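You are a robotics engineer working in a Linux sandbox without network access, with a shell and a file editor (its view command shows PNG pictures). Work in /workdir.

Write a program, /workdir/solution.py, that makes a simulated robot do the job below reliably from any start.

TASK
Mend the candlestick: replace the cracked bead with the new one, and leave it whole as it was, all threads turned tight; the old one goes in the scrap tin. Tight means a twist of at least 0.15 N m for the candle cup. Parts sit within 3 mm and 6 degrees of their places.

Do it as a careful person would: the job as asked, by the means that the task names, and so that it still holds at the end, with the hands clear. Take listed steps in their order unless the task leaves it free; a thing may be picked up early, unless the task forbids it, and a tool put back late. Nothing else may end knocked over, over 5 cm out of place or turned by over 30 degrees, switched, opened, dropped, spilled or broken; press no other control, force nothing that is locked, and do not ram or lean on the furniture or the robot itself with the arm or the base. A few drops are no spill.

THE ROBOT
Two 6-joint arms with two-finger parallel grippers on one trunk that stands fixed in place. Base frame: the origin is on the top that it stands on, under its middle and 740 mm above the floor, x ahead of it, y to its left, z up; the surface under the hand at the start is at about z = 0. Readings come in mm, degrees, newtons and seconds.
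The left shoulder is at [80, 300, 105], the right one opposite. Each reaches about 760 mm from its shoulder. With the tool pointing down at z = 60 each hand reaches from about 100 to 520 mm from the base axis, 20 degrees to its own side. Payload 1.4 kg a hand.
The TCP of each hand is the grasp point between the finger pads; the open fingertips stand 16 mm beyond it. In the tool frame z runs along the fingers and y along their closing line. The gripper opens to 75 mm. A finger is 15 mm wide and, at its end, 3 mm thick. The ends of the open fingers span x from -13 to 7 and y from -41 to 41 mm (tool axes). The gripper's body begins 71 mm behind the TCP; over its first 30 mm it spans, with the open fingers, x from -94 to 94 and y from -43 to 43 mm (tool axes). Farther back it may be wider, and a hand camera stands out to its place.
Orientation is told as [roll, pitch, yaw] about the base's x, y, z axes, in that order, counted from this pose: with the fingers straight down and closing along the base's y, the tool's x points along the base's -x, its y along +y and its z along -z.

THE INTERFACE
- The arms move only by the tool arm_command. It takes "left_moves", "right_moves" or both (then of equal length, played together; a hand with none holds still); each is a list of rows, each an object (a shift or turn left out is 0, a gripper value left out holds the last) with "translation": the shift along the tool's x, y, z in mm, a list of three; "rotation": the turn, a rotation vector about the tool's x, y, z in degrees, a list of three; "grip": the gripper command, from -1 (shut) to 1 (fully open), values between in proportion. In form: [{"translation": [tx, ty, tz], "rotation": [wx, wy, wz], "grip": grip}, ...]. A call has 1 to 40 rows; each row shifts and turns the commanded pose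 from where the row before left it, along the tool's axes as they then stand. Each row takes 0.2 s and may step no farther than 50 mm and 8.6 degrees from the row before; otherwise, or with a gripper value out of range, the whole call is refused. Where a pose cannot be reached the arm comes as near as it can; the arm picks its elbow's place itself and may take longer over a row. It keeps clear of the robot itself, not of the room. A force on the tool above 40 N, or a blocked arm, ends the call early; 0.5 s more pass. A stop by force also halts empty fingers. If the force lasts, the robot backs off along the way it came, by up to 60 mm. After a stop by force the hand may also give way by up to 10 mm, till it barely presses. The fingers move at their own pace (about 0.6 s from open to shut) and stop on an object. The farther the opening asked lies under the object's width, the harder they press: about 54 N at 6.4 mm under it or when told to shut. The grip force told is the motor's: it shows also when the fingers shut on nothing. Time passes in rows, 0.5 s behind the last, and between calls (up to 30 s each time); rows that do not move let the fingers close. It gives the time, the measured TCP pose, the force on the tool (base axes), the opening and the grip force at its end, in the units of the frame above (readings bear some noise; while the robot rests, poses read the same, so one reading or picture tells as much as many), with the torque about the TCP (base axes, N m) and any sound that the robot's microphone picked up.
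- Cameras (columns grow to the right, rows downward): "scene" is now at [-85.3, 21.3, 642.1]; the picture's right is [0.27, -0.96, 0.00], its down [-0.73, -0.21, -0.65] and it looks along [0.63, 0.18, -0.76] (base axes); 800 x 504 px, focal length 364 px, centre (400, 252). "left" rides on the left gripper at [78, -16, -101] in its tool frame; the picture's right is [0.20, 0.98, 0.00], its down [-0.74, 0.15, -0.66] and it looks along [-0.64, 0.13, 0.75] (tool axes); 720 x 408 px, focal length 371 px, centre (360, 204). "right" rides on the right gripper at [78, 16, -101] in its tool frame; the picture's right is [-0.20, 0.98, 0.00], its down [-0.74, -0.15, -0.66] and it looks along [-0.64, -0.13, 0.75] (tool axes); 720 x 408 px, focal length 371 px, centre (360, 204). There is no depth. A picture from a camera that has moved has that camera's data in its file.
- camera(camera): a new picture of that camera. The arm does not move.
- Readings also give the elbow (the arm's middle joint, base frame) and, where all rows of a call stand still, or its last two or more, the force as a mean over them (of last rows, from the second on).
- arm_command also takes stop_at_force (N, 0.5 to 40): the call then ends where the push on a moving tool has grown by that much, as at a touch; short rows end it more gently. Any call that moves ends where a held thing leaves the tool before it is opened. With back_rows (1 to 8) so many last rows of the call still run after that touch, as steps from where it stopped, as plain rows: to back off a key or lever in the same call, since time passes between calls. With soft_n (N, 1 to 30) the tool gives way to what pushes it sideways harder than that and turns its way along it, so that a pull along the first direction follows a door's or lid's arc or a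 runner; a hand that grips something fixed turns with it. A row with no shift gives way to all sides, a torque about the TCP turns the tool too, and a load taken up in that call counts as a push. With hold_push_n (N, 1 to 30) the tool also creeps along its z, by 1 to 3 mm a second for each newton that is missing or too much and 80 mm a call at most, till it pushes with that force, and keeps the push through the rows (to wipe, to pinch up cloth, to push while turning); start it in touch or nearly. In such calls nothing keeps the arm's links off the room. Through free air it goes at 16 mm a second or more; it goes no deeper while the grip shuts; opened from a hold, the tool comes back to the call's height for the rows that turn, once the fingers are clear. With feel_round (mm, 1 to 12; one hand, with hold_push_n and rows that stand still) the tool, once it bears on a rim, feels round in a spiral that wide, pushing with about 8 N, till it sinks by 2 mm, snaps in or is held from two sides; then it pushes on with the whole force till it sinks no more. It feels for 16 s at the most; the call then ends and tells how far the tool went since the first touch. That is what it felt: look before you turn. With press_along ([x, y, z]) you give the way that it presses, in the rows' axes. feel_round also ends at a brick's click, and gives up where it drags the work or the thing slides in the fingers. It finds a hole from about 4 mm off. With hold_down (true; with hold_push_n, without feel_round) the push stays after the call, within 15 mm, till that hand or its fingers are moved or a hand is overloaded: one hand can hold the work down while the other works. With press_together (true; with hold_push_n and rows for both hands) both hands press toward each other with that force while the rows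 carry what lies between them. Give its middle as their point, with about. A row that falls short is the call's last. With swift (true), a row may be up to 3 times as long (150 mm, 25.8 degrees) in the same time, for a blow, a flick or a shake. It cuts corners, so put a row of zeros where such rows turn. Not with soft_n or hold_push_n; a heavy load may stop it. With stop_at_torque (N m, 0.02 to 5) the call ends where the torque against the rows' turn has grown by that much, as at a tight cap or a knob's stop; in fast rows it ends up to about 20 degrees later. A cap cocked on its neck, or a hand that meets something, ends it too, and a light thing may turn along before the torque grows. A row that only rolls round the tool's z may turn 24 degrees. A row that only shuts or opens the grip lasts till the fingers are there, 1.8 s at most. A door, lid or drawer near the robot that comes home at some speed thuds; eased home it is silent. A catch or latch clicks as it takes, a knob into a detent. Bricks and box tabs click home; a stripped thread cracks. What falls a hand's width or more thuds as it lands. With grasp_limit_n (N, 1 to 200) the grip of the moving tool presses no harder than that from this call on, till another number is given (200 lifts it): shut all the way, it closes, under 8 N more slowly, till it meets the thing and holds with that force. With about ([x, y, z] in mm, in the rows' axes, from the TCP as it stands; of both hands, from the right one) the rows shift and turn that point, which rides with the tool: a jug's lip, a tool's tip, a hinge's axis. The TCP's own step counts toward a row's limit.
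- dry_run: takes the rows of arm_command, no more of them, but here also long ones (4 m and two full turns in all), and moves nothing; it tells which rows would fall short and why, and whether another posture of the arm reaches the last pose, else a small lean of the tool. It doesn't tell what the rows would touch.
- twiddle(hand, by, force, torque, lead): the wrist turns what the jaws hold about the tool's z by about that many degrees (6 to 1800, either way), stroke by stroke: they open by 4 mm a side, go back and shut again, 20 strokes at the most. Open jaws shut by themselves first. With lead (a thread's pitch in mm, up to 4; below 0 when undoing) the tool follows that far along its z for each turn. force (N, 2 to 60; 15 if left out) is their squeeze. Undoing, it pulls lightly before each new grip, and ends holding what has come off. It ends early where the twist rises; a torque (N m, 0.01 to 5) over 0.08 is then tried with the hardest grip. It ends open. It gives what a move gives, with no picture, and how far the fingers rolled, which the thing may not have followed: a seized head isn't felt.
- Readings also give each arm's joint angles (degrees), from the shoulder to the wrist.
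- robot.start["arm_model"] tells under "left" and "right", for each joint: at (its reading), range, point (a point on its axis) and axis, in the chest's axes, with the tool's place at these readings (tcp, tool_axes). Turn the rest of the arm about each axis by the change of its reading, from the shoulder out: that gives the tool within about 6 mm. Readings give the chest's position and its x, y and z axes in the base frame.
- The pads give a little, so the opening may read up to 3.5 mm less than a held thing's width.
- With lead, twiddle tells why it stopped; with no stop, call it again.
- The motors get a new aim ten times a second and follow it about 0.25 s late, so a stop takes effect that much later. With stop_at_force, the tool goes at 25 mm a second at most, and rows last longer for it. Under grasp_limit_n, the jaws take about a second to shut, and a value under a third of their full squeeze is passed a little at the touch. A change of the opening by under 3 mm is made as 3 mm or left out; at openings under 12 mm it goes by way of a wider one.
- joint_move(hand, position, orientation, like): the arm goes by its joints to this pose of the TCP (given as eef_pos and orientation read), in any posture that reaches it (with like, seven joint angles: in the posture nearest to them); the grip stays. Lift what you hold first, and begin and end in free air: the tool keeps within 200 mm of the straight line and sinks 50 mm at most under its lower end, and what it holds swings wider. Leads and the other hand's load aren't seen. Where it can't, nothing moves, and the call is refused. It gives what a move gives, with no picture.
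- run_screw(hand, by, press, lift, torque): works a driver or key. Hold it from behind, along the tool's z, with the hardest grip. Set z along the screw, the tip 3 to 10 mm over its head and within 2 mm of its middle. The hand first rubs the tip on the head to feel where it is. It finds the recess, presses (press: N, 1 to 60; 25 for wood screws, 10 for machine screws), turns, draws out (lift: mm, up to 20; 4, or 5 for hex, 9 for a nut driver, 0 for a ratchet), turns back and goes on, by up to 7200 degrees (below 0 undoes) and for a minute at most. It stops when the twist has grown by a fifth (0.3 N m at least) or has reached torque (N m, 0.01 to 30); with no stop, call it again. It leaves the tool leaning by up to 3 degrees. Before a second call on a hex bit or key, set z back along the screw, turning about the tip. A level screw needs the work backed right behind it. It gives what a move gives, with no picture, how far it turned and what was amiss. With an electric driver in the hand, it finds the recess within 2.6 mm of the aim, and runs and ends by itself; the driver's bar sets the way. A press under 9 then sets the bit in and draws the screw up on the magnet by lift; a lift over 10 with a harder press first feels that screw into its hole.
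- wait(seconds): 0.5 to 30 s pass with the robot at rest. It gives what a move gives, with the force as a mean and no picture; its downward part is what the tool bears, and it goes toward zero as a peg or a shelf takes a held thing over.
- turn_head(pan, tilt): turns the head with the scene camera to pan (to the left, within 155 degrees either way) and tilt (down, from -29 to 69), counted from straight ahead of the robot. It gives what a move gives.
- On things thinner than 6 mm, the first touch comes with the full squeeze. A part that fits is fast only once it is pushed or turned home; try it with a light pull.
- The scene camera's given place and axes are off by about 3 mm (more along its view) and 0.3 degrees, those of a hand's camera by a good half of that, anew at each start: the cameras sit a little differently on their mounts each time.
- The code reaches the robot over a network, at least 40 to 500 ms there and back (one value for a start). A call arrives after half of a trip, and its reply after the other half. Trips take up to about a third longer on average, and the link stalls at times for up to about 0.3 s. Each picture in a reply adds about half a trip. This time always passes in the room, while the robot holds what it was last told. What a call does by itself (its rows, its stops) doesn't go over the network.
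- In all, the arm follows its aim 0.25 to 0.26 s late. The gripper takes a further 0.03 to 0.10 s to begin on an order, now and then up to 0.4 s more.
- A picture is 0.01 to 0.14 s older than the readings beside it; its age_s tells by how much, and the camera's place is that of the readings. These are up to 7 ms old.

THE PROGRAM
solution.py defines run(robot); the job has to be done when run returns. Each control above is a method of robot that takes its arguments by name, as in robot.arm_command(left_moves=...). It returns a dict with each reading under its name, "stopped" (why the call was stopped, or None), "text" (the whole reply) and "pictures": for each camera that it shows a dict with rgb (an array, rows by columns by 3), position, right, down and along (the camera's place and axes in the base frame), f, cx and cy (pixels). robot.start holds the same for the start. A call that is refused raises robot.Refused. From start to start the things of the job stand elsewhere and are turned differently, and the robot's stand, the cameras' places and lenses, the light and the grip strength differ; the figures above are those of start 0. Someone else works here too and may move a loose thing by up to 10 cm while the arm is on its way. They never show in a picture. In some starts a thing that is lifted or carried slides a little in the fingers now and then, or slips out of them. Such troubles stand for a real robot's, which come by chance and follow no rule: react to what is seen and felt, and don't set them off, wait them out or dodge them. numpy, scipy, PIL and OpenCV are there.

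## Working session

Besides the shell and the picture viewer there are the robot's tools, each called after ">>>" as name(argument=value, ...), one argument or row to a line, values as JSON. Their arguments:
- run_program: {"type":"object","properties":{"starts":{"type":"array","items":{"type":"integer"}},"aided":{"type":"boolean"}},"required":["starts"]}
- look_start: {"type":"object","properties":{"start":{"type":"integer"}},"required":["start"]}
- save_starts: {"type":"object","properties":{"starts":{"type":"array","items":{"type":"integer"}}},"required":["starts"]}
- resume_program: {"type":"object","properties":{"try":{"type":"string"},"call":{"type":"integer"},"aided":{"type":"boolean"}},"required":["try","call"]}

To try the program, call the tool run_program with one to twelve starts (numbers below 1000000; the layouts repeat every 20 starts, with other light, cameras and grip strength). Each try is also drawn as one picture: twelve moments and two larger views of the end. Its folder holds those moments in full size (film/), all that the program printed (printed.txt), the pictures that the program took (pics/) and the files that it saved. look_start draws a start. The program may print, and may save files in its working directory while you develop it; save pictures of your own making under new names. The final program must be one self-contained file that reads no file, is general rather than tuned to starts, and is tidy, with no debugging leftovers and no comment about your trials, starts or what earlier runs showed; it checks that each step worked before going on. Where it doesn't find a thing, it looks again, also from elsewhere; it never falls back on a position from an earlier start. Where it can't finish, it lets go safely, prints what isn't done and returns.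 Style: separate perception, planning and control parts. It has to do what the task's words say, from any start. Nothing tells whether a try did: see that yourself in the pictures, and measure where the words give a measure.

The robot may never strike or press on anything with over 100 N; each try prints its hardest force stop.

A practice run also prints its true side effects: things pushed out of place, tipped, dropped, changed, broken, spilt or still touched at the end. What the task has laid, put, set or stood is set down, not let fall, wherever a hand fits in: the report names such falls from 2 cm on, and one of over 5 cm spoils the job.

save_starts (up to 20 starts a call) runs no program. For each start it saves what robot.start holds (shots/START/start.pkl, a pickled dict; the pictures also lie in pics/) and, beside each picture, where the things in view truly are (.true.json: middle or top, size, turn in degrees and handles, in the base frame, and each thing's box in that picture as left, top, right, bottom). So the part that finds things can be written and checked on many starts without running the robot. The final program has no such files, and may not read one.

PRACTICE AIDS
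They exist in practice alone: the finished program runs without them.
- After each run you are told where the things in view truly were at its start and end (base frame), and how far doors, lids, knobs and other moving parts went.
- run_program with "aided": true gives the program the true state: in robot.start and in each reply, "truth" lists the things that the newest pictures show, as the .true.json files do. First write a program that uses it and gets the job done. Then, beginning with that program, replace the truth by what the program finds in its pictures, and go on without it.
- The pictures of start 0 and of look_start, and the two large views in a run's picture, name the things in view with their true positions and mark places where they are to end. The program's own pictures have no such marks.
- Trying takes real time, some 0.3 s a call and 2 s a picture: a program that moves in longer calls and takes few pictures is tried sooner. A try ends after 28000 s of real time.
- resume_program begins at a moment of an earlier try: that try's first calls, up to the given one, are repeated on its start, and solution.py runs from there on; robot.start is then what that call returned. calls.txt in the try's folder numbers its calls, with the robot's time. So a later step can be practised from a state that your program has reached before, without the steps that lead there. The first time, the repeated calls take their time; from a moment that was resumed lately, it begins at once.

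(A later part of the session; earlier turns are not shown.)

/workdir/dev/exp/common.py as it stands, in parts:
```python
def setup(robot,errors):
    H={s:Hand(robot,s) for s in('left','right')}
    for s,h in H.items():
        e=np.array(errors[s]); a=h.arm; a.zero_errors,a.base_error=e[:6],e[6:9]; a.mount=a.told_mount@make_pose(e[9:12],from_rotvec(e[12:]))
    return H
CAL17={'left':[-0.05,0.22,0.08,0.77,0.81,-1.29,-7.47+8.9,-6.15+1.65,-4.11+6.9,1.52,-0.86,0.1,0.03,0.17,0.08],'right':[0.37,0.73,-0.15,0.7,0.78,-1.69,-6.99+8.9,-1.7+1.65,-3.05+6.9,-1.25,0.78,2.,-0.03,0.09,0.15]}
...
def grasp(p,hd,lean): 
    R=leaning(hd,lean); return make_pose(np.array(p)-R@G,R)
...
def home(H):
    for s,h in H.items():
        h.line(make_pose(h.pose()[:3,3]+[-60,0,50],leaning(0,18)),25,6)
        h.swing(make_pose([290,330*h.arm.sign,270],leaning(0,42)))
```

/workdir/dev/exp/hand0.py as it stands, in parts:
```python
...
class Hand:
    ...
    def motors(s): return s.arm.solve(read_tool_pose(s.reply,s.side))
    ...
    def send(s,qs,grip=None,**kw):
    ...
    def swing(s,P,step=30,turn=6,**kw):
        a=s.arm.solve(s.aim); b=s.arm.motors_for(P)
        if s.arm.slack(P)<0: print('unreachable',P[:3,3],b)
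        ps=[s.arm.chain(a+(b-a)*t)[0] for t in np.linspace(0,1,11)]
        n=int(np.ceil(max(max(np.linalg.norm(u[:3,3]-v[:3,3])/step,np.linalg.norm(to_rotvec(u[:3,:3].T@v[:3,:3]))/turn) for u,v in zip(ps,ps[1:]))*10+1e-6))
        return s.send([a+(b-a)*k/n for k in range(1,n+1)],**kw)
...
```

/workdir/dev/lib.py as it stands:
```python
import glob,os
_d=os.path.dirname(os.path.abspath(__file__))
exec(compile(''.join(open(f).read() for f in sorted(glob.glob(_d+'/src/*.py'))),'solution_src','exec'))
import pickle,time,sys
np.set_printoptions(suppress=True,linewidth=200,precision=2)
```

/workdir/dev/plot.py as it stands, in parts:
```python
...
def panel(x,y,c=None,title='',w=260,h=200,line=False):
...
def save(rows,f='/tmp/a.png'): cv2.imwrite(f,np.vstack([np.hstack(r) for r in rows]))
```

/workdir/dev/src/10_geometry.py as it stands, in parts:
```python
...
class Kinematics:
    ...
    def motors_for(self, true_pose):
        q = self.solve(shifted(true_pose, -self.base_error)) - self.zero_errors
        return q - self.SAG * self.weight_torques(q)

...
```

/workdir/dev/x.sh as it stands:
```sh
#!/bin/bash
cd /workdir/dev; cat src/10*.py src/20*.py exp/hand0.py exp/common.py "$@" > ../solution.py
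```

```bash
cd /workdir/dev; cat src/20_calibration.py
```

```text
# ======================================================================================
# Perception, part 1: pictures, and the calibration of the arms on the printed leaflet.
# ======================================================================================


class View:
    """A picture together with the pose of the camera that took it."""

    def __init__(self, picture, pose=None):
        self.rgb = np.ascontiguousarray(picture["rgb"], np.uint8)
        self.pose = read_camera_pose(picture) if pose is None else pose
        self.focal = picture["f"]
        self.centre = np.array([picture["cx"], picture["cy"]]) - 0.5
        self.size = np.array(self.rgb.shape[1::-1])

    @property
    def origin(self):
        return self.pose[:3, 3]

    def project(self, points):
        local = apply(inverse(self.pose), points)
        return self.centre + self.focal * local[..., :2] / np.maximum(local[..., 2:], 1.0)

    def rays(self, pixels):
        flat = (np.asarray(pixels, float) - self.centre) / self.focal
        return np.concatenate([flat, np.ones_like(flat[..., :1])], axis=-1) @ self.pose[:3, :3].T

    def on_level(self, pixels, z):
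        rays = self.rays(pixels)
        return self.origin + rays * (z - self.origin[2]) / np.minimum(rays[..., 2:], -1e-3)

    def shows(self, pixels, margin=2):
        return np.all((pixels >= margin) & (pixels < self.size - margin), axis=-1)

    def homography(self, plane):
        """From the x, y of a plane, given as a pose whose axes may be scaled, to pixels."""
        lens = np.array([[self.focal, 0, self.centre[0]], [0, self.focal, self.centre[1]], [0, 0, 1]])
        return lens @ (inverse(self.pose) @ plane)[:3][:, [0, 1, 3]]


def map_points(homography, points):
    mapped = np.c_[points, np.ones(len(points))] @ homography.T
    return mapped[:, :2] / mapped[:, 2:]


class Calibration:
    """Bundle adjustment of both arms' errors on the print of the leaflet, which is flat.

    The leaflet's pose has x to its right, y down its face and z into it.
    """

    SCALE = 1.4                                   # px for each mm of a straightened picture
    PATCH, SEARCH = 12, 6
    PLAY = np.array([0.15, 0.03, 0.03, 0.04, 0.1, 0.05])
    ARM_PRIOR = np.array([3, 1, 1, 5, 5, 5] + [15, 15, 8] + [1.5] * 3 + [0.2] * 3, float)
    SCENE_PRIOR = np.array([3, 3, 3, 0.3, 0.3, 0.3])

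    def __init__(self, arms, scene_picture):
        self.arms = arms
        self.scene = View(scene_picture)
        self.told_scene = self.scene.pose.copy()
        self.shots = []
        self.play = np.zeros((0, 6))
        self.errors = {side: np.zeros(15) for side in arms}
        self.scene_error = np.zeros(6)
        face = rot(1, 30) @ np.array([[0, 0, 1], [-1, 0, 0], [0, -1, 0.0]])
        self.leaflet = make_pose([560, 60, 130], face)
        self.marks = np.zeros((0, 2))

    def add(self, side, picture):
        self.shots.append((side, self.arms[side].motors_at(picture), View(picture)))
        self.play = np.vstack([self.play, np.zeros(6)])
        self._pose_views()

    def views(self):
        return [view for _, _, view in self.shots] + [self.scene]

    def locate_leaflet(self):
        """A first fit, on features that the hands' pictures share with the scene picture."""
        half_size = np.array([520, 260])
        sift = cv2.SIFT_create(contrastThreshold=0.02)
        features = []
        for view in self.views():
            grey, usable, to_view = self._straighten(view, half_size, 1.0)
            keys, codes = sift.detectAndCompute(grey, usable)
            features.append((np.float32([key.pt for key in keys]), codes, to_view))
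        places, codes, to_scene = features.pop()
        sightings = []
        for index, (own_places, own_codes, to_view) in enumerate(features):
            if len(own_places) < 10 or len(places) < 10:
                continue
            pairs = np.array([(best.queryIdx, best.trainIdx) for best, second
                              in cv2.BFMatcher().knnMatch(codes, own_codes, 2)
                              if best.distance < 0.8 * second.distance])
            if len(pairs) < 12:
                continue
            _, agree = cv2.findHomography(places[pairs[:, 0]], own_places[pairs[:, 1]], cv2.RANSAC, 3.0)
            if agree is not None and agree.sum() >= 12:
                pairs = pairs[agree[:, 0] > 0]
                pixels = map_points(to_view, own_places[pairs[:, 1]])
                sightings += [(index, mark, *pixel) for mark, pixel in zip(pairs[:, 0], pixels)]
        if len({sighting[0] for sighting in sightings}) < 3:
            return False
        sightings = np.array(sightings)
        used, sightings[:, 1] = np.unique(sightings[:, 1].astype(int), return_inverse=True)
        in_scene = np.c_[np.full(len(used), len(self.shots)), np.arange(len(used)),
                         map_points(to_scene, places[used])]
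        self.marks = places[used].astype(float) - half_size
        self._adjust(np.vstack([sightings, in_scene]), noise=0.7, rounds=14)
        middle = np.percentile(self.marks, [3, 97], axis=0).mean(axis=0)
        self.leaflet = self.leaflet @ make_pose([*middle, 0])
        self.marks -= middle
        return True

    def refine(self):
        """A fine fit on patches of print; gives how many pictures of each hand agree with it."""
        half_size = np.array([230, 170])
        flats = [self._straighten(view, half_size, self.SCALE) for view in self.views()]
        details = [self._detail(grey) for grey, _, _ in flats]
        weights = np.array([usable for _, usable, _ in flats], np.float32)
        template = (np.array(details) * weights).sum(axis=0) / np.maximum(weights.sum(axis=0), 1)
        edge = self.PATCH + self.SEARCH
        inner = np.zeros(template.shape, np.uint8)
        inner[edge:-edge, edge:-edge] = weights.sum(axis=0)[edge:-edge, edge:-edge] >= 3
        corners = cv2.goodFeaturesToTrack(template, 180, 0.02, 14, mask=inner, blockSize=7)
        if corners is None:
            return {side: 0 for side in self.arms}
        corners = corners[:, 0].round().astype(int)
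        sightings = []
        for index, ((_, usable, to_view), detail) in enumerate(zip(flats, details)):
            for mark, corner in enumerate(corners):
                place = self._match_patch(template, detail, usable, corner)
                if place is not None:
                    sightings.append((index, mark, *map_points(to_view, place[None])[0]))
        sightings = np.array(sightings)
        self.marks = corners / self.SCALE - half_size
        misses = self._adjust(sightings, noise=0.2, rounds=6)
        counts = np.bincount(sightings[misses < 0.5, 0].astype(int), minlength=len(flats))
        return {side: sum(count >= 25 for count, shot in zip(counts, self.shots) if shot[0] == side)
                for side in self.arms}

    def scene_view(self, picture):
        """A scene picture, with the camera's place corrected as it was for the calibration."""
        return View(picture, read_camera_pose(picture) @ inverse(self.told_scene) @ self.scene.pose)

    def _straighten(self, view, half_size, scale):
        """The picture as seen square on the leaflet, where it is usable, and the way back."""
        plane = self.leaflet @ make_pose([*-half_size, 0], np.eye(3) / scale)
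        to_view, size = view.homography(plane), tuple(int(n) for n in 2 * half_size * scale)
        grey = cv2.warpPerspective(cv2.cvtColor(view.rgb, cv2.COLOR_RGB2GRAY), to_view, size,
                                   flags=cv2.WARP_INVERSE_MAP | cv2.INTER_CUBIC)
        block = np.ones((int(11 * scale),) * 2, np.uint8)
        dark = cv2.GaussianBlur(grey, (0, 0), 2) < 0.35 * np.percentile(view.rgb, 90)
        hidden = cv2.dilate(cv2.morphologyEx(dark.astype(np.uint8), cv2.MORPH_OPEN, block), block)
        return grey, 1 - hidden, to_view

    @staticmethod
    def _detail(grey):
        grey = grey.astype(np.float32) + 5
        return cv2.GaussianBlur(grey, (0, 0), 0.8) / cv2.GaussianBlur(grey, (0, 0), 6)

    def _match_patch(self, template, detail, usable, corner):
        (x, y), r, w = corner, self.PATCH, self.PATCH + self.SEARCH
        window = np.s_[y - w:y + w + 1, x - w:x + w + 1]
        if not usable[window].all():
            return None
        score = cv2.matchTemplate(detail[window], template[y - r:y + r + 1, x - r:x + r + 1],
                                  cv2.TM_CCOEFF_NORMED)
        row, column = np.unravel_index(score.argmax(), score.shape)
        if score[row, column] < 0.7 or not 0 < min(row, column) <= max(row, column) < 2 * self.SEARCH:
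            return None
        fine = [peak_shift(*score[row, column - 1:column + 2]), peak_shift(*score[row - 1:row + 2, column])]
        return corner + np.array([column, row]) - self.SEARCH + fine

    def _pose_views(self):
        """Sets each camera by the present estimate.

        Gives for each view the unknowns that it hangs on, and the shift and turn they give it.
        """
        first = {side: 15 * n for n, side in enumerate(self.arms)}
        for side, arm in self.arms.items():
            errors = self.errors[side]
            arm.zero_errors, arm.base_error = errors[:6], errors[6:9]
            arm.mount = arm.told_mount @ make_pose(errors[9:12], from_rotvec(errors[12:]))
        links = []
        for index, (side, motors, view) in enumerate(self.shots):
            arm = self.arms[side]
            tool, axes, points = arm.chain(arm.link_angles(motors) + self.play[index])
            view.pose = shifted(tool, arm.base_error) @ arm.mount
            turns = np.radians(axes)
            joints = np.c_[np.cross(turns, view.origin - arm.base_error - points), turns].T
            effect = np.hstack([joints, np.eye(6, 3), own_motion(view.pose), joints])
            links.append((np.r_[first[side] + np.arange(15), 36 + 6 * index + np.arange(6)], effect))
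        self.scene.pose = self.told_scene @ make_pose(self.scene_error[:3], from_rotvec(self.scene_error[3:]))
        return links + [(30 + np.arange(6), own_motion(self.scene.pose))]

    def _adjust(self, sightings, noise, rounds):
        """Gauss-Newton on rows of (view, mark, column, row); gives each row's miss in pixels."""
        priors = np.r_[self.ARM_PRIOR, self.ARM_PRIOR, self.SCENE_PRIOR, np.tile(self.PLAY, len(self.shots))]
        plane_at, marks_at = len(priors), len(priors) + 3
        stiffness = np.r_[priors ** -2.0, 1e-4, 1e-2, 1e-2, np.full(self.marks.size, 1e-4)]
        misses = np.zeros(len(sightings))
        for count in range(rounds):
            state = np.r_[np.concatenate(list(self.errors.values())), self.scene_error, self.play.ravel()]
            normal, slope = np.diag(stiffness), np.zeros(len(stiffness))
            slope[:plane_at] = state * stiffness[:plane_at]
            trust = noise * max(2.0, 4.0 ** (rounds / 2 - count))
            for index, (view, (columns, effect)) in enumerate(zip(self.views(), self._pose_views())):
                rows = np.flatnonzero(sightings[:, 0] == index)
                marks = sightings[rows, 1].astype(int)
                flat = self.marks[marks]
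                points = apply(self.leaflet, np.c_[flat, np.zeros(len(flat))])
                miss = view.project(points) - sightings[rows, 2:]
                misses[rows] = np.linalg.norm(miss, axis=1)
                by_point = pixel_slopes(view, points)
                by_camera = np.concatenate([-by_point, np.cross(by_point, (points - view.origin)[:, None])], 2)
                by_leaflet = by_point @ self.leaflet[:3, :3]
                lift = np.c_[np.ones(len(flat)), np.radians(flat[:, 1]), -np.radians(flat[:, 0])]
                values = np.concatenate([by_camera @ effect, by_leaflet[..., 2:] * lift[:, None],
                                         by_leaflet[..., :2]], axis=2)
                where = np.c_[np.tile(np.r_[columns, plane_at + np.arange(3)], (len(marks), 1)),
                              marks_at + 2 * marks, marks_at + 2 * marks + 1]
                root = 1 / noise / np.sqrt(1 + (misses[rows] / trust) ** 2)
                jacobian = sparse.csr_matrix(
                    ((values * root[:, None, None]).ravel(), np.repeat(where, 2, axis=0).ravel(),
                     np.arange(2 * len(marks) + 1) * where.shape[1]), shape=(2 * len(marks), len(slope)))
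                normal += (jacobian.T @ jacobian).toarray()
                slope += jacobian.T @ (miss * root[:, None]).ravel()
            step = -np.linalg.solve(normal, slope)
            state += step[:plane_at]
            self.errors = dict(zip(self.arms, state[:30].reshape(2, 15)))
            self.scene_error, self.play = state[30:36], state[36:].reshape(-1, 6)
            depth, *tilts = step[plane_at:marks_at]
            self.leaflet = self.leaflet @ make_pose([0, 0, depth], from_rotvec([*tilts, 0]))
            self.marks = self.marks + step[marks_at:].reshape(-1, 2)
        self._pose_views()
        return misses


def own_motion(pose):
    """Shift (mm) and turn (radians) in the base's axes for unit steps along a pose's own axes."""
    motion = np.zeros((6, 6))
    motion[:3, :3], motion[3:, 3:] = pose[:3, :3], np.radians(pose[:3, :3])
    return motion


def pixel_slopes(view, points):
    """How each point's pixel moves as the point moves: one 2 x 3 matrix a point."""
    local = apply(inverse(view.pose), points)
    slopes = np.zeros((len(local), 2, 3))
    slopes[:, 0, 0] = slopes[:, 1, 1] = 1
    slopes[:, :, 2] = -local[:, :2] / local[:, 2:]
    return view.focal / local[:, 2, None, None] * slopes @ view.pose[:3, :3].T


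def peak_shift(before, top, after):
    """Where the parabola through three evenly spaced values peaks, counted from the middle one."""
    return 0.5 * (before - after) / np.minimum(before - 2 * top + after, -1e-9)
```

```bash
cd /workdir/dev; cat exp/hand0.py exp/common.py exp/e5.py; cat sheet.py plot.py
```

```text
import pickle,time
np.set_printoptions(suppress=True,linewidth=200,precision=2)
LOG=[]
class Hand:
    def __init__(s,robot,side,arm=None):
        s.robot,s.side=robot,side; s.arm=arm or Kinematics(side,robot.start); s.reply=robot.start
        s.aim=read_tool_pose(robot.start,side); s.lag=np.zeros(6)
    def motors(s): return s.arm.solve(read_tool_pose(s.reply,s.side))
    def pose(s): return s.arm.true_pose(s.motors())
    def send(s,qs,grip=None,**kw):
        rows=[]
        for q in qs:
            P=s.arm.chain(q)[0]; d=inverse(s.aim)@P; s.aim=P
            rows.append({'translation':d[:3,3].tolist(),'rotation':to_rotvec(d[:3,:3]).tolist(),**({} if grip is None else {'grip':grip})})
        for i in range(0,len(rows),40):
            s.reply=s.robot.arm_command(**{s.side+'_moves':rows[i:i+40]},**kw)
            if s.reply['stopped']:
                print('STOP',s.reply['stopped']); s.aim=read_tool_pose(s.reply,s.side); break
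            e=s.motors()-qs[min(i+39,len(qs)-1)]
            if abs(e).max()>3: print('OFF',e,s.reply['text']); s.aim=read_tool_pose(s.reply,s.side); break
        LOG.append((s.side,np.array(qs),s.motors(),s.reply['time']))
        return s.reply
    def swing(s,P,step=30,turn=6,**kw):
        a=s.arm.solve(s.aim); b=s.arm.motors_for(P)
        if s.arm.slack(P)<0: print('unreachable',P[:3,3],b)
        ps=[s.arm.chain(a+(b-a)*t)[0] for t in np.linspace(0,1,11)]
        n=int(np.ceil(max(max(np.linalg.norm(u[:3,3]-v[:3,3])/step,np.linalg.norm(to_rotvec(u[:3,:3].T@v[:3,:3]))/turn) for u,v in zip(ps,ps[1:]))*10+1e-6))
        return s.send([a+(b-a)*k/n for k in range(1,n+1)],**kw)
    def line(s,P,step=15,turn=4,**kw):
        return s.send([s.arm.motors_for(p) for p in blend(s.arm.true_pose(s.arm.solve(s.aim)),P,step,turn)],**kw)
    def picture(s): return s.robot.camera(camera=s.side)['pictures'][s.side]
    def view(s):
        p=s.picture(); v=View(p,s.arm.true_pose(s.arm.motors_at(p))@s.arm.mount); v.tool=v.pose@inverse(s.arm.mount); return v
def calibrate(robot,H):
    for s,h in H.items():
        sg=h.arm.sign
        h.line(make_pose(h.pose()[:3,3]+[-60,0,50],leaning(0,18)),25,6)
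        h.swing(make_pose([290,330*sg,270],leaning(0,42)))
    robot.turn_head(pan=5,tilt=50)
    cal=Calibration({s:h.arm for s,h in H.items()},robot.camera(camera='scene')['pictures']['scene'])
    T=np.array([550,60,130.])
    for s,h in H.items():
        sg=h.arm.sign; rng=np.random.default_rng(3); looks=[]
        for y in np.linspace(330,20,10):
            while True:
                p=np.array([rng.uniform(220,350),y*sg,rng.uniform(255,320)])
                P=make_pose(p,leaning(heading_of(T-p)+rng.uniform(-25,25),rng.uniform(25,48))@rot(2,rng.uniform(-25,25)))
                if h.arm.slack(P)>4: break
            h.swing(P); h.send([h.arm.solve(h.aim)]); cal.add(s,h.picture())
        h.swing(make_pose([290,330*sg,270],leaning(0,42)))
    print(cal.locate_leaflet(),cal.refine(),cal.refine(),cal.errors,cal.leaflet[:3,3])
    return cal
def thing(r,name): return [t for t in r['truth'] if t['name']==name]
def setup(robot,errors):
    H={s:Hand(robot,s) for s in('left','right')}
    for s,h in H.items():
        e=np.array(errors[s]); a=h.arm; a.zero_errors,a.base_error=e[:6],e[6:9]; a.mount=a.told_mount@make_pose(e[9:12],from_rotvec(e[12:]))
    return H
CAL17={'left':[-0.05,0.22,0.08,0.77,0.81,-1.29,-7.47+8.9,-6.15+1.65,-4.11+6.9,1.52,-0.86,0.1,0.03,0.17,0.08],'right':[0.37,0.73,-0.15,0.7,0.78,-1.69,-6.99+8.9,-1.7+1.65,-3.05+6.9,-1.25,0.78,2.,-0.03,0.09,0.15]}
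FR=np.array([.22,.33,.45,.42,.3,.3])
G=np.array([0,0,7.])
def grasp(p,hd,lean): 
    R=leaning(hd,lean); return make_pose(np.array(p)-R@G,R)
def track(h,path,grip=None,**kw):
    qs=[h.arm.motors_for(p) for p in path]; prev=h.motors(); out=[]
    for q in qs:
        h.lag=np.clip(h.lag+3*(q-prev),-FR,FR); out.append(q+h.lag); prev=q
    return h.send(out,grip,**kw)
def line(h,P,step=10,turn=4,**kw): return track(h,blend(h.pose(),P,step,turn),**kw)
def settle(h,P,tol=.5,n=6,verbose=False):
    q=h.arm.motors_for(P); es=[]
    for k in range(n):
        e=q-h.motors(); d=np.linalg.norm(h.pose()[:3,3]-P[:3,3]); es.append(round(d,1))
        if d<tol: break
        lag=h.arm.solve(h.aim)-h.motors()
        new=np.where(abs(e)<.04,lag,np.sign(e)*np.maximum(lag*np.sign(e),.7*FR))
        h.lag=np.clip(new,-FR,FR); h.send([q+new])
    if verbose: print('settle',es)
def grip(h,w,**kw):
    return h.send([h.arm.solve(h.aim)],grip=float(np.clip(w/37.5-1,-1,1)),**kw)
def tr(robot,*names,cam='left'):
    r=robot.camera(camera=cam); o=[]
    for n in names:
        for t in thing(r,n): o.append(f"{n.split()[-1]} {t['centre']} y{t['yaw']} t{t['tilt']}")
    return ' | '.join(o)
def st(h):
    r=h.reply;s=h.side
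    return f"t{r['time']} G{apply(h.pose(),G).round(1)} w{r[s+'_grip_width']} f{r[s+'_finger_force']} F{r[s+'_wrist_force']} T{r[s+'_wrist_torque'][2]} {r.get('sound') or ''}"
def home(H):
    for s,h in H.items():
        h.line(make_pose(h.pose()[:3,3]+[-60,0,50],leaning(0,18)),25,6)
        h.swing(make_pose([290,330*h.arm.sign,270],leaning(0,42)))
def run(robot):
    H=setup(robot,CAL17); L,R=H['left'],H['right']; home(H)
    c=np.array([280,71,0.]); b=heading_of(c-L.arm.base)
    R.swing(grasp(c+[0,0,200]-ahead(60)*90,60,40))
    L.swing(grasp(c+[0,0,240]-ahead(b)*50,b-45,50))
    g=c+[0,0,178]
    line(L,grasp(g-ahead(b-45)*40,b-45,50)); line(L,grasp(g,b-45,50),5)
    for k in range(40):
        r=robot.camera(camera='right'); t=thing(r,'candle cup')[0]; g=np.array(t['centre'])-[0,0,2]
        line(L,grasp(g,b-45,50))
        r=grip(L,0,grasp_limit_n=30)
        track(L,[grasp(g,b+x,50) for x in np.linspace(-45,45,16)[1:]]); 
        s1=tr(robot,'candle cup',cam='right')
        line(L,grasp(g+[0,0,2.5],b+45,50),1)
        r=robot.camera(camera='right'); t=thing(r,'candle cup')[0]; f=thing(r,'candlestick foot')[0]
        print(k,st(L)[:60],s1,'lift',t['centre'],f['centre'],f['yaw'],f['tilt'])
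        if t['centre'][2]>188: break
        line(L,grasp(g,b+45,50),1)
        grip(L,46)
        track(L,[grasp(g,b+x,50) for x in np.linspace(45,-45,14)[1:]])
import sys
from PIL import Image
def sheet(files,out,cols=2,scale=1.0,crop=None):
    ims=[Image.open(f).convert('RGB') if isinstance(f,str) else Image.fromarray(f) for f in files]
    if crop: ims=[i.crop(crop) for i in ims]
    ims=[i.resize((int(i.width*scale),int(i.height*scale)),Image.LANCZOS) for i in ims]
    w=max(i.width for i in ims);h=max(i.height for i in ims)
    W=Image.new('RGB',(w*cols,h*((len(ims)+cols-1)//cols)))
    for k,i in enumerate(ims): W.paste(i,((k%cols)*w,(k//cols)*h))
    W.save(out)
if __name__=='__main__':
    sheet(sys.argv[4:],sys.argv[1],int(sys.argv[2]),float(sys.argv[3]))
import numpy as np, cv2
COL=[(200,0,0),(0,140,0),(0,0,220),(200,120,0),(160,0,160),(0,150,150),(0,0,0),(120,120,120)]
def panel(x,y,c=None,title='',w=260,h=200,line=False):
    x=np.asarray(x,float);y=np.asarray(y,float); im=np.full((h,w,3),255,np.uint8)
    x0,x1,y0,y1=np.nanmin(x),np.nanmax(x)+1e-9,np.nanmin(y),np.nanmax(y)+1e-9
    X=lambda v:int(8+(v-x0)/(x1-x0)*(w-16)); Y=lambda v:int(h-16-(v-y0)/(y1-y0)*(h-34))
    if x0<0<x1: cv2.line(im,(X(0),0),(X(0),h),(220,220,220))
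    if y0<0<y1: cv2.line(im,(0,Y(0)),(w,Y(0)),(220,220,220))
    for i in range(len(x)):
        if not np.isfinite(x[i]+y[i]): continue
        col=COL[0 if c is None else int(c[i])%8]
        cv2.circle(im,(X(x[i]),Y(y[i])),2,col,-1)
        if line and i and (c is None or c[i]==c[i-1]) and np.isfinite(y[i-1]): cv2.line(im,(X(x[i-1]),Y(y[i-1])),(X(x[i]),Y(y[i])),col,1,cv2.LINE_AA)
    cv2.putText(im,f'{title} y[{y0:.2f},{y1:.2f}]',(3,12),0,.4,(0,0,0),1,cv2.LINE_AA); cv2.putText(im,f'x[{x0:.2f},{x1:.2f}]',(3,h-3),0,.4,(0,0,0),1,cv2.LINE_AA)
    cv2.rectangle(im,(0,0),(w-1,h-1),(0,0,0)); return im
def save(rows,f='/tmp/a.png'): cv2.imwrite(f,np.vstack([np.hstack(r) for r in rows]))
```

```bash
cd /workdir; grep -E '^[0-9]+ t' runs/008_start17/printed.txt | cut -c1-220; ls runs/008_start17 runs/008_start17/pics | head -30
```

```text
0 t30.1 G[278.5  73.5 178. ] w32.5 f27.3 F[0.5, 2.3, -1.7] T-0 cup [281.0, 72.0, 180.0] y24.0 t0 lift [280.0, 74.0, 181.0] [281.0, 73.0, 86.0] -55.0 1
1 t45.5 G[282.8  69.5 180.1] w32.4 f26.1 F[-0.1, 0.9, -0.2] T- cup [285.0, 69.0, 181.0] y112.0 t0 lift [285.0, 69.0, 181.0] [285.0, 69.0, 85.0] -50.0 0
2 t62.3 G[284.5  67.4 174.4] w31.6 f28.1 F[-0.5, 1.6, -1.1] T- cup [285.0, 68.0, 181.0] y-169.0 t0 lift [285.0, 68.0, 181.0] [285.0, 68.0, 85.0] -50.0 0
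3 t78.7 G[283.8  68.9 182.3] w31.5 f28.4 F[0.7, 1.8, -0.2] T-0 cup [285.0, 70.0, 181.0] y-81.0 t0 lift [285.0, 70.0, 181.0] [285.0, 69.0, 85.0] -50.0 0
4 t94.3 G[285.3  67.2 179.6] w31.9 f27.7 F[-0.3, 1.0, 0.5] T0. cup [285.0, 68.0, 181.0] y3.0 t0 lift [285.0, 68.0, 181.0] [285.0, 68.0, 85.0] -49.0 0
5 t109.2 G[285.9  67.7 180.4] w32.4 f27.3 F[-0.7, 0.8, 0.4] T- cup [285.0, 69.0, 181.0] y87.0 t0 lift [285.0, 69.0, 181.0] [285.0, 68.0, 85.0] -49.0 0
6 t124.2 G[286.3  66.7 180.9] w32.4 f25.9 F[-0.2, 0.3, 0.0] T- cup [285.0, 68.0, 181.0] y170.0 t0 lift [285.0, 68.0, 181.0] [285.0, 68.0, 85.0] -49.0 0
7 t139.7 G[285.4  66.8 179.3] w31.9 f26.4 F[0.0, 1.5, 0.9] T0. cup [285.0, 68.0, 182.0] y-109.0 t0 lift [285.0, 68.0, 182.0] [285.0, 68.0, 85.0] -49.0 0
8 t155.0 G[284.6  67.3 180.9] w31.9 f27.9 F[0.4, 2.1, 0.5] T-0 cup [285.0, 68.0, 182.0] y-24.0 t0 lift [285.0, 68.0, 182.0] [285.0, 68.0, 85.0] -47.0 0
9 t169.9 G[284.9  65.8 181.2] w32.1 f27.6 F[-0.1, 1.5, 0.5] T- cup [285.0, 67.0, 182.0] y61.0 t0 lift [285.0, 67.0, 182.0] [285.0, 67.0, 85.0] -47.0 0
10 t185.2 G[284.9  66.8 179.8] w32.6 f26.6 F[0.7, 1.1, 0.7] T-0 cup [285.0, 67.0, 183.0] y144.0 t0 lift [285.0, 67.0, 183.0] [285.0, 67.0, 85.0] -47.0 0
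11 t200.2 G[285.2  66.  182. ] w32.2 f26.1 F[-0.6, 2.4, 0.2] T- cup [285.0, 67.0, 183.0] y-134.0 t0 lift [285.0, 67.0, 183.0] [285.0, 67.0, 85.0] -46.0 0
12 t215.4 G[285.4  66.4 183. ] w31.9 f26.2 F[-0.4, 1.7, -0.6] T cup [286.0, 67.0, 183.0] y-51.0 t0 lift [286.0, 67.0, 183.0] [285.0, 67.0, 85.0] -45.0 0
13 t230.7 G[285.4  65.3 181.6] w32.0 f25.9 F[-0.2, 3.2, -0.2] T cup [285.0, 66.0, 183.0] y33.0 t0 lift [285.0, 66.0, 183.0] [285.0, 66.0, 85.0] -45.0 0
14 t246.4 G[285.9  65.6 179.9] w32.4 f26.0 F[0.5, 2.2, 0.6] T-0 cup [285.0, 66.0, 183.0] y115.0 t0 lift [286.0, 67.0, 184.0] [286.0, 66.0, 85.0] -44.0 0
15 t261.2 G[284.8  65.1 183.3] w32.4 f25.8 F[0.4, 3.2, -0.6] T- cup [286.0, 66.0, 184.0] y-161.0 t0 lift [286.0, 66.0, 184.0] [286.0, 66.0, 85.0] -43.0 0
16 t276.4 G[286.6  63.9 183.7] w31.7 f28.3 F[1.3, 2.4, -0.2] T- cup [286.0, 65.0, 184.0] y-81.0 t0 lift [286.0, 65.0, 184.0] [286.0, 65.0, 85.0] -43.0 0
17 t291.9 G[288.2  63.1 185.3] w31.9 f25.5 F[0.2, 1.5, -0.2] T- cup [287.0, 64.0, 184.0] y3.0 t2 lift [287.0, 64.0, 184.0] [286.0, 64.0, 85.0] -42.0 0
18 t307.7 G[286.7  63.1 183.7] w32.2 f26.0 F[0.4, 1.6, 0.9] T0. cup [287.0, 64.0, 184.0] y85.0 t2 lift [287.0, 64.0, 184.0] [286.0, 64.0, 85.0] -42.0 0
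19 t324.1 G[285.9  63.3 182.8] w32.4 f27.5 F[-0.5, 3.0, -0.1] T cup [286.0, 65.0, 184.0] y168.0 t1 lift [286.0, 65.0, 184.0] [286.0, 64.0, 85.0] -42.0 0
20 t339.5 G[286.   61.8 181. ] w31.7 f28.4 F[0.3, 3.3, -0.1] T- cup [286.0, 64.0, 184.0] y-110.0 t2 lift [286.0, 64.0, 184.0] [286.0, 64.0, 85.0] -42.0 0
21 t354.9 G[284.   63.7 181.4] w31.9 f26.2 F[0.1, 4.1, -3.5] T- cup [285.0, 65.0, 185.0] y-26.0 t1 lift [285.0, 65.0, 185.0] [286.0, 65.0, 85.0] -42.0 0
22 t370.2 G[285.5  63.  182.4] w32.4 f27.8 F[0.1, 3.9, -2.6] T- cup [286.0, 65.0, 184.0] y57.0 t1 lift [286.0, 65.0, 184.0] [286.0, 64.0, 85.0] -42.0 0
23 t387.5 G[284.6  63.9 182.9] w32.5 f25.6 F[0.3, 3.2, 0.4] T-0 cup [286.0, 65.0, 184.0] y140.0 t2 lift [286.0, 65.0, 184.0] [286.0, 64.0, 85.0] -42.0 0
24 t402.7 G[283.5  64.9 184.2] w31.9 f28.2 F[1.0, 3.9, 0.0] T-0 cup [285.0, 67.0, 185.0] y-138.0 t2 lift [285.0, 67.0, 185.0] [286.0, 66.0, 86.0] -42.0 1
25 t418.5 G[285.4  64.3 182.1] w31.9 f26.4 F[-0.4, 1.6, 0.1] T- cup [286.0, 65.0, 184.0] y-58.0 t2 lift [286.0, 65.0, 184.0] [286.0, 65.0, 85.0] -42.0 0
26 t433.3 G[285.2  64.5 183. ] w32.4 f28.5 F[-1.0, 1.5, 0.5] T- cup [286.0, 65.0, 184.0] y25.0 t1 lift [286.0, 65.0, 184.0] [286.0, 65.0, 85.0] -42.0 0
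27 t448.7 G[283.5  65.4 183.1] w32.4 f29.1 F[0.9, 2.2, 0.2] T-0 cup [286.0, 66.0, 184.0] y108.0 t1 lift [286.0, 66.0, 184.0] [286.0, 65.0, 85.0] -42.0 0
28 t465.7 G[285.9  64.1 182.5] w31.7 f25.6 F[0.3, 1.2, 0.0] T-0 cup [286.0, 65.0, 184.0] y-172.0 t1 lift [286.0, 65.0, 184.0] [286.0, 65.0, 85.0] -42.0 0
29 t481.0 G[286.1  65.6 182.8] w31.9 f27.2 F[-1.0, 1.3, 0.4] T- cup [286.0, 66.0, 185.0] y-88.0 t3 lift [286.0, 66.0, 185.0] [286.0, 65.0, 85.0] -42.0 0
30 t496.4 G[285.4  64.3 181.2] w32.4 f26.5 F[0.9, 2.5, -1.6] T- cup [286.0, 65.0, 184.0] y-5.0 t1 lift [286.0, 65.0, 184.0] [286.0, 65.0, 85.0] -42.0 0
31 t511.5 G[286.3  64.5 183.8] w32.2 f26.0 F[0.1, 1.3, 0.4] T-0 cup [286.0, 65.0, 184.0] y78.0 t1 lift [286.0, 65.0, 184.0] [286.0, 65.0, 85.0] -42.0 0
32 t526.5 G[287.5  63.8 184.9] w31.6 f27.9 F[-0.6, 1.4, -1.4] T cup [286.0, 65.0, 184.0] y158.0 t1 lift [286.0, 65.0, 184.0] [286.0, 65.0, 85.0] -42.0 0
33 t542.0 G[287.5  64.1 184.9] w32.1 f25.7 F[-0.5, 3.9, -0.3] T cup [287.0, 65.0, 184.0] y-120.0 t2 lift [287.0, 65.0, 184.0] [286.0, 65.0, 85.0] -42.0 0
34 t558.2 G[285.8  63.2 180.6] w32.4 f25.1 F[0.3, 3.6, 0.1] T-0 cup [286.0, 65.0, 184.0] y-37.0 t1 lift [286.0, 65.0, 184.0] [286.0, 65.0, 85.0] -42.0 0
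35 t573.7 G[285.9  63.7 181.7] w32.2 f26.4 F[0.2, 2.5, -0.7] T- cup [286.0, 65.0, 184.0] y45.0 t1 lift [286.0, 65.0, 184.0] [286.0, 65.0, 85.0] -42.0 0
36 t588.9 G[285.4  64.3 182. ] w31.7 f25.7 F[0.5, 3.8, -0.2] T- cup [286.0, 66.0, 184.0] y127.0 t1 lift [286.0, 66.0, 184.0] [286.0, 65.0, 85.0] -42.0 0
37 t604.0 G[284.8  64.9 182.3] w32.2 f28.8 F[0.9, 3.1, -3.6] T- cup [286.0, 66.0, 184.0] y-150.0 t2 lift [286.0, 66.0, 184.0] [286.0, 65.0, 85.0] -42.0 0
38 t619.2 G[285.5  65.3 183.6] w32.8 f26.9 F[-0.9, 3.0, -2.5] T cup [286.0, 66.0, 184.0] y-68.0 t2 lift [286.0, 66.0, 184.0] [286.0, 65.0, 85.0] -42.0 0
39 t636.1 G[285.5  65.1 182.1] w32.2 f26.9 F[0.2, 2.0, 0.2] T-0 cup [286.0, 66.0, 184.0] y15.0 t1 lift [286.0, 66.0, 184.0] [286.0, 65.0, 85.0] -42.0 0
runs/008_start17:
calls.txt
film
film.png
pics
printed.txt
solution.py

runs/008_start17/pics:
000_left.json
000_left.png
000_right.json
000_right.png
000_scene.json
000_scene.png
012_right.json
012_right.png
017_right.json
017_right.png
020_right.json
020_right.png
025_right.json
025_right.png
030_right.json
030_right.png
032_right.json
032_right.png
037_right.json
037_right.png
042_right.json
```

```bash
cd /workdir/dev; cat > exp/e6.py <<'EOF'
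def run(robot):
    H=setup(robot,CAL17); L,R=H['left'],H['right']; home(H)
    P=grasp([220,200,180],-40,45); L.swing(P); q0=L.arm.motors_for(P); out=[]
    def go(q,tag,n=1):
        r=L.send([q]*n); out.append((tag,q-q0,L.motors()-q0,r['time'],np.array(r['left_wrist_force']),np.array(r['left_joint angles'])))
    seq=np.r_[np.arange(0,1.51,.1),np.arange(1.4,-1.51,-.1),np.arange(-1.4,0.01,.1)]
    for a in seq: go(q0+a,'all')
    for j in range(4):
        for a in seq[::2]: go(q0+a*np.eye(6)[j],j)
    rng=np.random.default_rng(0)
    for k in range(12):
        q=q0+rng.uniform(-2,2,6); go(q,'rand')
        go(q,'hold'); r=robot.wait(seconds=2); L.reply=r; out.append(('wait',q-q0,L.motors()-q0,r['time'],np.array(r['left_wrist_force']),np.array(r['left_joint angles'])))
    pickle.dump(out,open('log.pkl','wb'))
EOF
./x.sh exp/e6.py
```

```text
(no output)
```

>>> run_program(
  starts=[17],
  aided=true,
)

```text
start 17: the program ran to its end; ended at 263 s after 226 calls; force stops 0; side effects: none; picture: runs/009_start17/film.png
truly, at the start (base frame, mm): candlestick foot middle [280.0, 71.0, 85.0], turned -61.0 degrees; new bead middle [303.0, 229.0, 22.0], turned -80.0 degrees; silver collar middle [280.0, 71.0, 70.0], turned -61.0 degrees; silver baluster middle [280.0, 71.0, 96.0], turned -61.0 degrees; silver collar middle [280.0, 71.0, 122.0], turned -61.0 degrees; drip pan middle [280.0, 71.0, 155.0], turned -61.0 degrees; candle cup middle [280.0, 71.0, 180.0], turned -61.0 degrees; cracked bead middle [280.0, 71.0, 50.0], turned -61.0 degrees; stick tin top [322.0, -234.0, 4.0], turned -65.0 degrees; scrap tin middle [322.0, -234.0, 14.0], turned -65.0 degrees; black bead pad middle [303.0, 229.0, 4.0], turned -80.0 degrees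; candlestick leaflet middle [566.0, 67.0, 133.0], turned -108.0 degrees
truly, at the end (base frame, mm): candlestick foot middle [280.0, 71.0, 85.0], turned -61.0 degrees; new bead middle [303.0, 229.0, 22.0], turned -80.0 degrees; silver collar middle [280.0, 71.0, 70.0], turned -61.0 degrees; silver baluster middle [280.0, 71.0, 96.0], turned -61.0 degrees; silver collar middle [280.0, 71.0, 122.0], turned -61.0 degrees; drip pan middle [280.0, 71.0, 155.0], turned -61.0 degrees; candle cup middle [280.0, 71.0, 180.0], turned -61.0 degrees; cracked bead middle [280.0, 71.0, 50.0], turned -61.0 degrees; stick tin top [322.0, -234.0, 4.0], turned -65.0 degrees; black bead pad middle [303.0, 229.0, 4.0], turned -80.0 degrees; scrap tin middle [322.0, -234.0, 14.0], turned -65.0 degrees; candlestick leaflet middle [566.0, 67.0, 133.0], turned -108.0 degrees
```

```bash
cd /workdir/dev; cat > t6.py <<'EOF'
from lib import *
from plot import *
o=pickle.load(open('../runs/009_start17/log.pkl','rb'))
rows=[]
A=[x for x in o if x[0]=='all']; c=np.array([x[1] for x in A]); m=np.array([x[2] for x in A])
rows.append([panel(c[:,j],m[:,j],title=f'all j{j}',line=True,w=300,h=260) for j in range(6)])
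r=[]
for j in range(4):
    A=[x for x in o if x[0]==j]; c=np.array([x[1] for x in A]); m=np.array([x[2] for x in A])
    r.append(panel(c[:,j],m[:,j],title=f'one j{j}',line=True,w=300,h=260))
    print(j,m.std(0))
rows.append(r+r[:2]); save(rows)
for x in o:
    if x[0] in('rand','hold','wait'): print(x[0],x[1],x[2]-x[1],x[3],x[4])
EOF
python t6.py
```

```text
0 [0.95 0.21 0.1  0.13 0.4  0.28]
1 [0.34 0.74 0.04 0.05 0.27 0.16]
2 [0.32 0.21 0.78 0.1  0.28 0.26]
3 [0.21 0.11 0.11 0.57 0.17 0.12]
rand [ 0.55 -0.92 -1.84 -1.93  1.25  1.65] [-0.58  0.61  0.36  0.37 -0.68 -0.69] 204.7 [ 0.4  0.6 -1.3]
hold [ 0.55 -0.92 -1.84 -1.93  1.25  1.65] [-0.71  0.64  0.3   0.42 -0.78 -0.78] 205.7 [ 0.5 -0.2 -1.2]
wait [ 0.55 -0.92 -1.84 -1.93  1.25  1.65] [-0.58  0.54  0.34  0.35 -0.6  -0.67] 208.6 [-0.8  0.  -0.6]
rand [ 0.43  0.92  0.17  1.74  1.26 -1.99] [-0.37  0.18 -0.62 -0.61 -0.25  0.01] 209.8 [-1.8 -1.4  1.3]
hold [ 0.43  0.92  0.17  1.74  1.26 -1.99] [-0.4   0.17 -0.55 -0.62 -0.44 -0.1 ] 210.8 [-0.5  0.4  0.1]
wait [ 0.43  0.92  0.17  1.74  1.26 -1.99] [-0.33  0.24 -0.59 -0.56 -0.37 -0.07] 213.7 [-0.6 -1.   0.8]
rand [ 1.43 -1.87  0.92 -1.3   1.45  0.17] [-0.34  0.98 -0.79  0.38 -0.33 -0.4 ] 214.8 [0.9 1.  1.2]
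hold [ 1.43 -1.87  0.92 -1.3   1.45  0.17] [-0.52  0.75 -0.66  0.4  -0.47 -0.5 ] 215.8 [0.5 0.1 1.2]
wait [ 1.43 -1.87  0.92 -1.3   1.45  0.17] [-0.42  0.72 -0.63  0.36 -0.33 -0.36] 218.7 [0.6 0.4 1.3]
rand [-0.8  -0.31 -1.89 -1.5   0.68  0.59] [ 0.6   0.36 -0.02  0.41  0.5   0.31] 219.7 [-0.5 -0.9 -2.7]
hold [-0.8  -0.31 -1.89 -1.5   0.68  0.59] [ 0.77  0.35 -0.03  0.4   0.72  0.43] 220.8 [-0.8 -1.  -0.8]
wait [-0.8  -0.31 -1.89 -1.5   0.68  0.59] [ 0.71  0.29 -0.01  0.34  0.66  0.4 ] 223.6 [-1.  -0.3 -1. ]
rand [ 0.46 -0.47  1.99  1.92  0.74  0.6 ] [ 1.2   0.08 -0.87 -0.24  0.98  0.95] 224.6 [1.3 0.1 1.4]
hold [ 0.46 -0.47  1.99  1.92  0.74  0.6 ] [ 1.26  0.08 -0.84 -0.28  1.02  0.99] 225.7 [0.6 0.8 1.1]
wait [ 0.46 -0.47  1.99  1.92  0.74  0.6 ] [ 1.28  0.04 -0.79 -0.29  1.03  1.01] 228.5 [0.9 1.1 0.6]
rand [ 0.75 -0.44 -1.46  0.89  0.1  -0.76] [ 1.02  0.39  0.31 -0.08  1.32  1.4 ] 229.5 [-0.6 -1.4 -2.8]
hold [ 0.75 -0.44 -1.46  0.89  0.1  -0.76] [ 0.94  0.34  0.32 -0.11  1.17  1.29] 230.6 [-0.7  1.2 -2.2]
wait [ 0.75 -0.44 -1.46  0.89  0.1  -0.76] [ 1.    0.37  0.27 -0.1   1.21  1.33] 233.4 [-1.5 -0.2 -1.9]
rand [-0.06  1.56  1.74 -0.57  0.29 -0.71] [ 0.89  0.25 -0.33 -0.25  0.74  0.73] 234.4 [-0.2 -0.3  2.3]
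hold [-0.06  1.56  1.74 -0.57  0.29 -0.71] [ 0.87  0.29 -0.26 -0.35  0.73  0.72] 235.5 [-0.3 -0.3  0.3]
wait [-0.06  1.56  1.74 -0.57  0.29 -0.71] [ 0.91  0.38 -0.31 -0.3   0.77  0.73] 238.3 [ 0.   0.4 -0.1]
rand [ 0.38 -0.65 -0.43  1.56 -1.09  0.49] [ 0.04  0.72  0.85 -1.04  0.18 -0.17] 239.4 [ 0.3 -1.2 -2. ]
hold [ 0.38 -0.65 -0.43  1.56 -1.09  0.49] [ 0.21  0.71  0.81 -1.04  0.4  -0.04] 240.4 [-0.1 -0.6 -1.3]
wait [ 0.38 -0.65 -0.43  1.56 -1.09  0.49] [ 0.17  0.63  0.82 -1.07  0.35 -0.05] 243.2 [ 0.9 -0.2 -0.2]
rand [-1.66  1.33  1.15 -1.04  1.51 -1.77] [ 0.03  0.02 -0.16 -0.03 -0.08  0.11] 244.5 [0.  1.1 0.2]
hold [-1.66  1.33  1.15 -1.04  1.51 -1.77] [ 0.05  0.   -0.16 -0.02 -0.06  0.13] 245.5 [-1.3  1.   0.1]
wait [-1.66  1.33  1.15 -1.04  1.51 -1.77] [ 0.07 -0.04 -0.1  -0.04 -0.05  0.14] 248.3 [-0.2  0.4  1.6]
rand [-0.66 -1.4  -0.2   1.19 -1.08 -1.79] [-0.69  0.67  0.54 -0.49 -0.13 -0.  ] 249.4 [ 1.5 -0.9 -0.5]
hold [-0.66 -1.4  -0.2   1.19 -1.08 -1.79] [-0.57  0.58  0.55 -0.54  0.03  0.12] 250.4 [ 0.4 -0.7 -0.7]
wait [-0.66 -1.4  -0.2   1.19 -1.08 -1.79] [-0.73  0.54  0.55 -0.57 -0.19 -0.06] 253.3 [ 0.1 -0.2 -1.1]
rand [-0.38 -1.21 -1.64  0.32 -0.81  0.69] [-0.65  0.41  0.46  0.21 -0.28 -0.73] 254.3 [ 1.5  0.3 -0.8]
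hold [-0.38 -1.21 -1.64  0.32 -0.81  0.69] [-0.65  0.42  0.44  0.22 -0.28 -0.73] 255.4 [ 0.9  0.  -0.2]
wait [-0.38 -1.21 -1.64  0.32 -0.81  0.69] [-0.67  0.46  0.38  0.24 -0.3  -0.74] 258.2 [-0.2  0.1 -0.5]
rand [-1.2   1.77 -0.54 -1.58  0.52  1.71] [-0.99 -0.17 -0.31  0.57 -0.94 -0.94] 259.3 [-0.3 -0.6  1.8]
hold [-1.2   1.77 -0.54 -1.58  0.52  1.71] [-1.01 -0.21 -0.27  0.57 -0.88 -0.88] 260.3 [-0.5 -0.5  1. ]
wait [-1.2   1.77 -0.54 -1.58  0.52  1.71] [-0.97 -0.14 -0.3   0.61 -0.83 -0.88] 263.1 [-1.4  0.   0.2]
```

View /tmp/a.png

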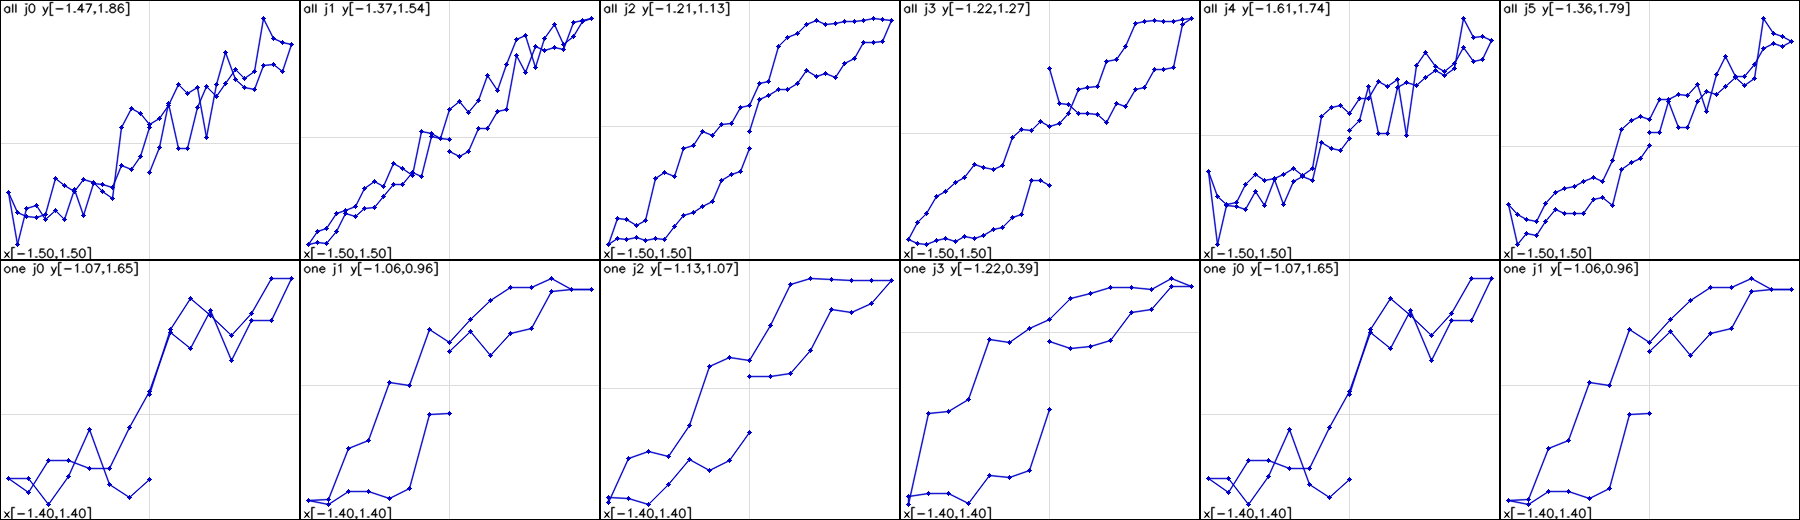

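```bash
cd /workdir/dev; cat > t6.py <<'EOF'
from lib import *
from plot import *
o=pickle.load(open('../runs/009_start17/log.pkl','rb'))
rows=[]
A=[x for x in o if x[0]=='all']; c=np.array([x[1] for x in A]); m=np.array([np.delete(x[5],2) for x in A])
rows.append([panel(c[:,j],m[:,j],title=f'all j{j}',line=True,w=300,h=260) for j in range(6)])
m2=np.array([x[2] for x in A])
rows.append([panel(c[:,j],m[:,j]-m2[:,j],title=f'raw-ik j{j}',line=True,w=300,h=260) for j in range(6)])
r=[]
for j in range(4):
    A=[x for x in o if x[0]==j]; c=np.array([x[1] for x in A]); m=np.array([np.delete(x[5],2) for x in A])
    r.append(panel(c[:,j],m[:,j],title=f'one j{j}',line=True,w=300,h=260))
    print(j,m.std(0))
rows.append(r+r[:2]); save(rows)
print(o[0][5])
EOF
python t6.py
```

```text
0 [0.96 0.21 0.09 0.14 0.4  0.27]
1 [0.32 0.71 0.05 0.05 0.26 0.15]
2 [0.3  0.22 0.78 0.09 0.26 0.23]
3 [0.2  0.09 0.12 0.57 0.16 0.1 ]
[ 22.2 -50.4   0.  127.6  58.1  77.  -11. ]
```

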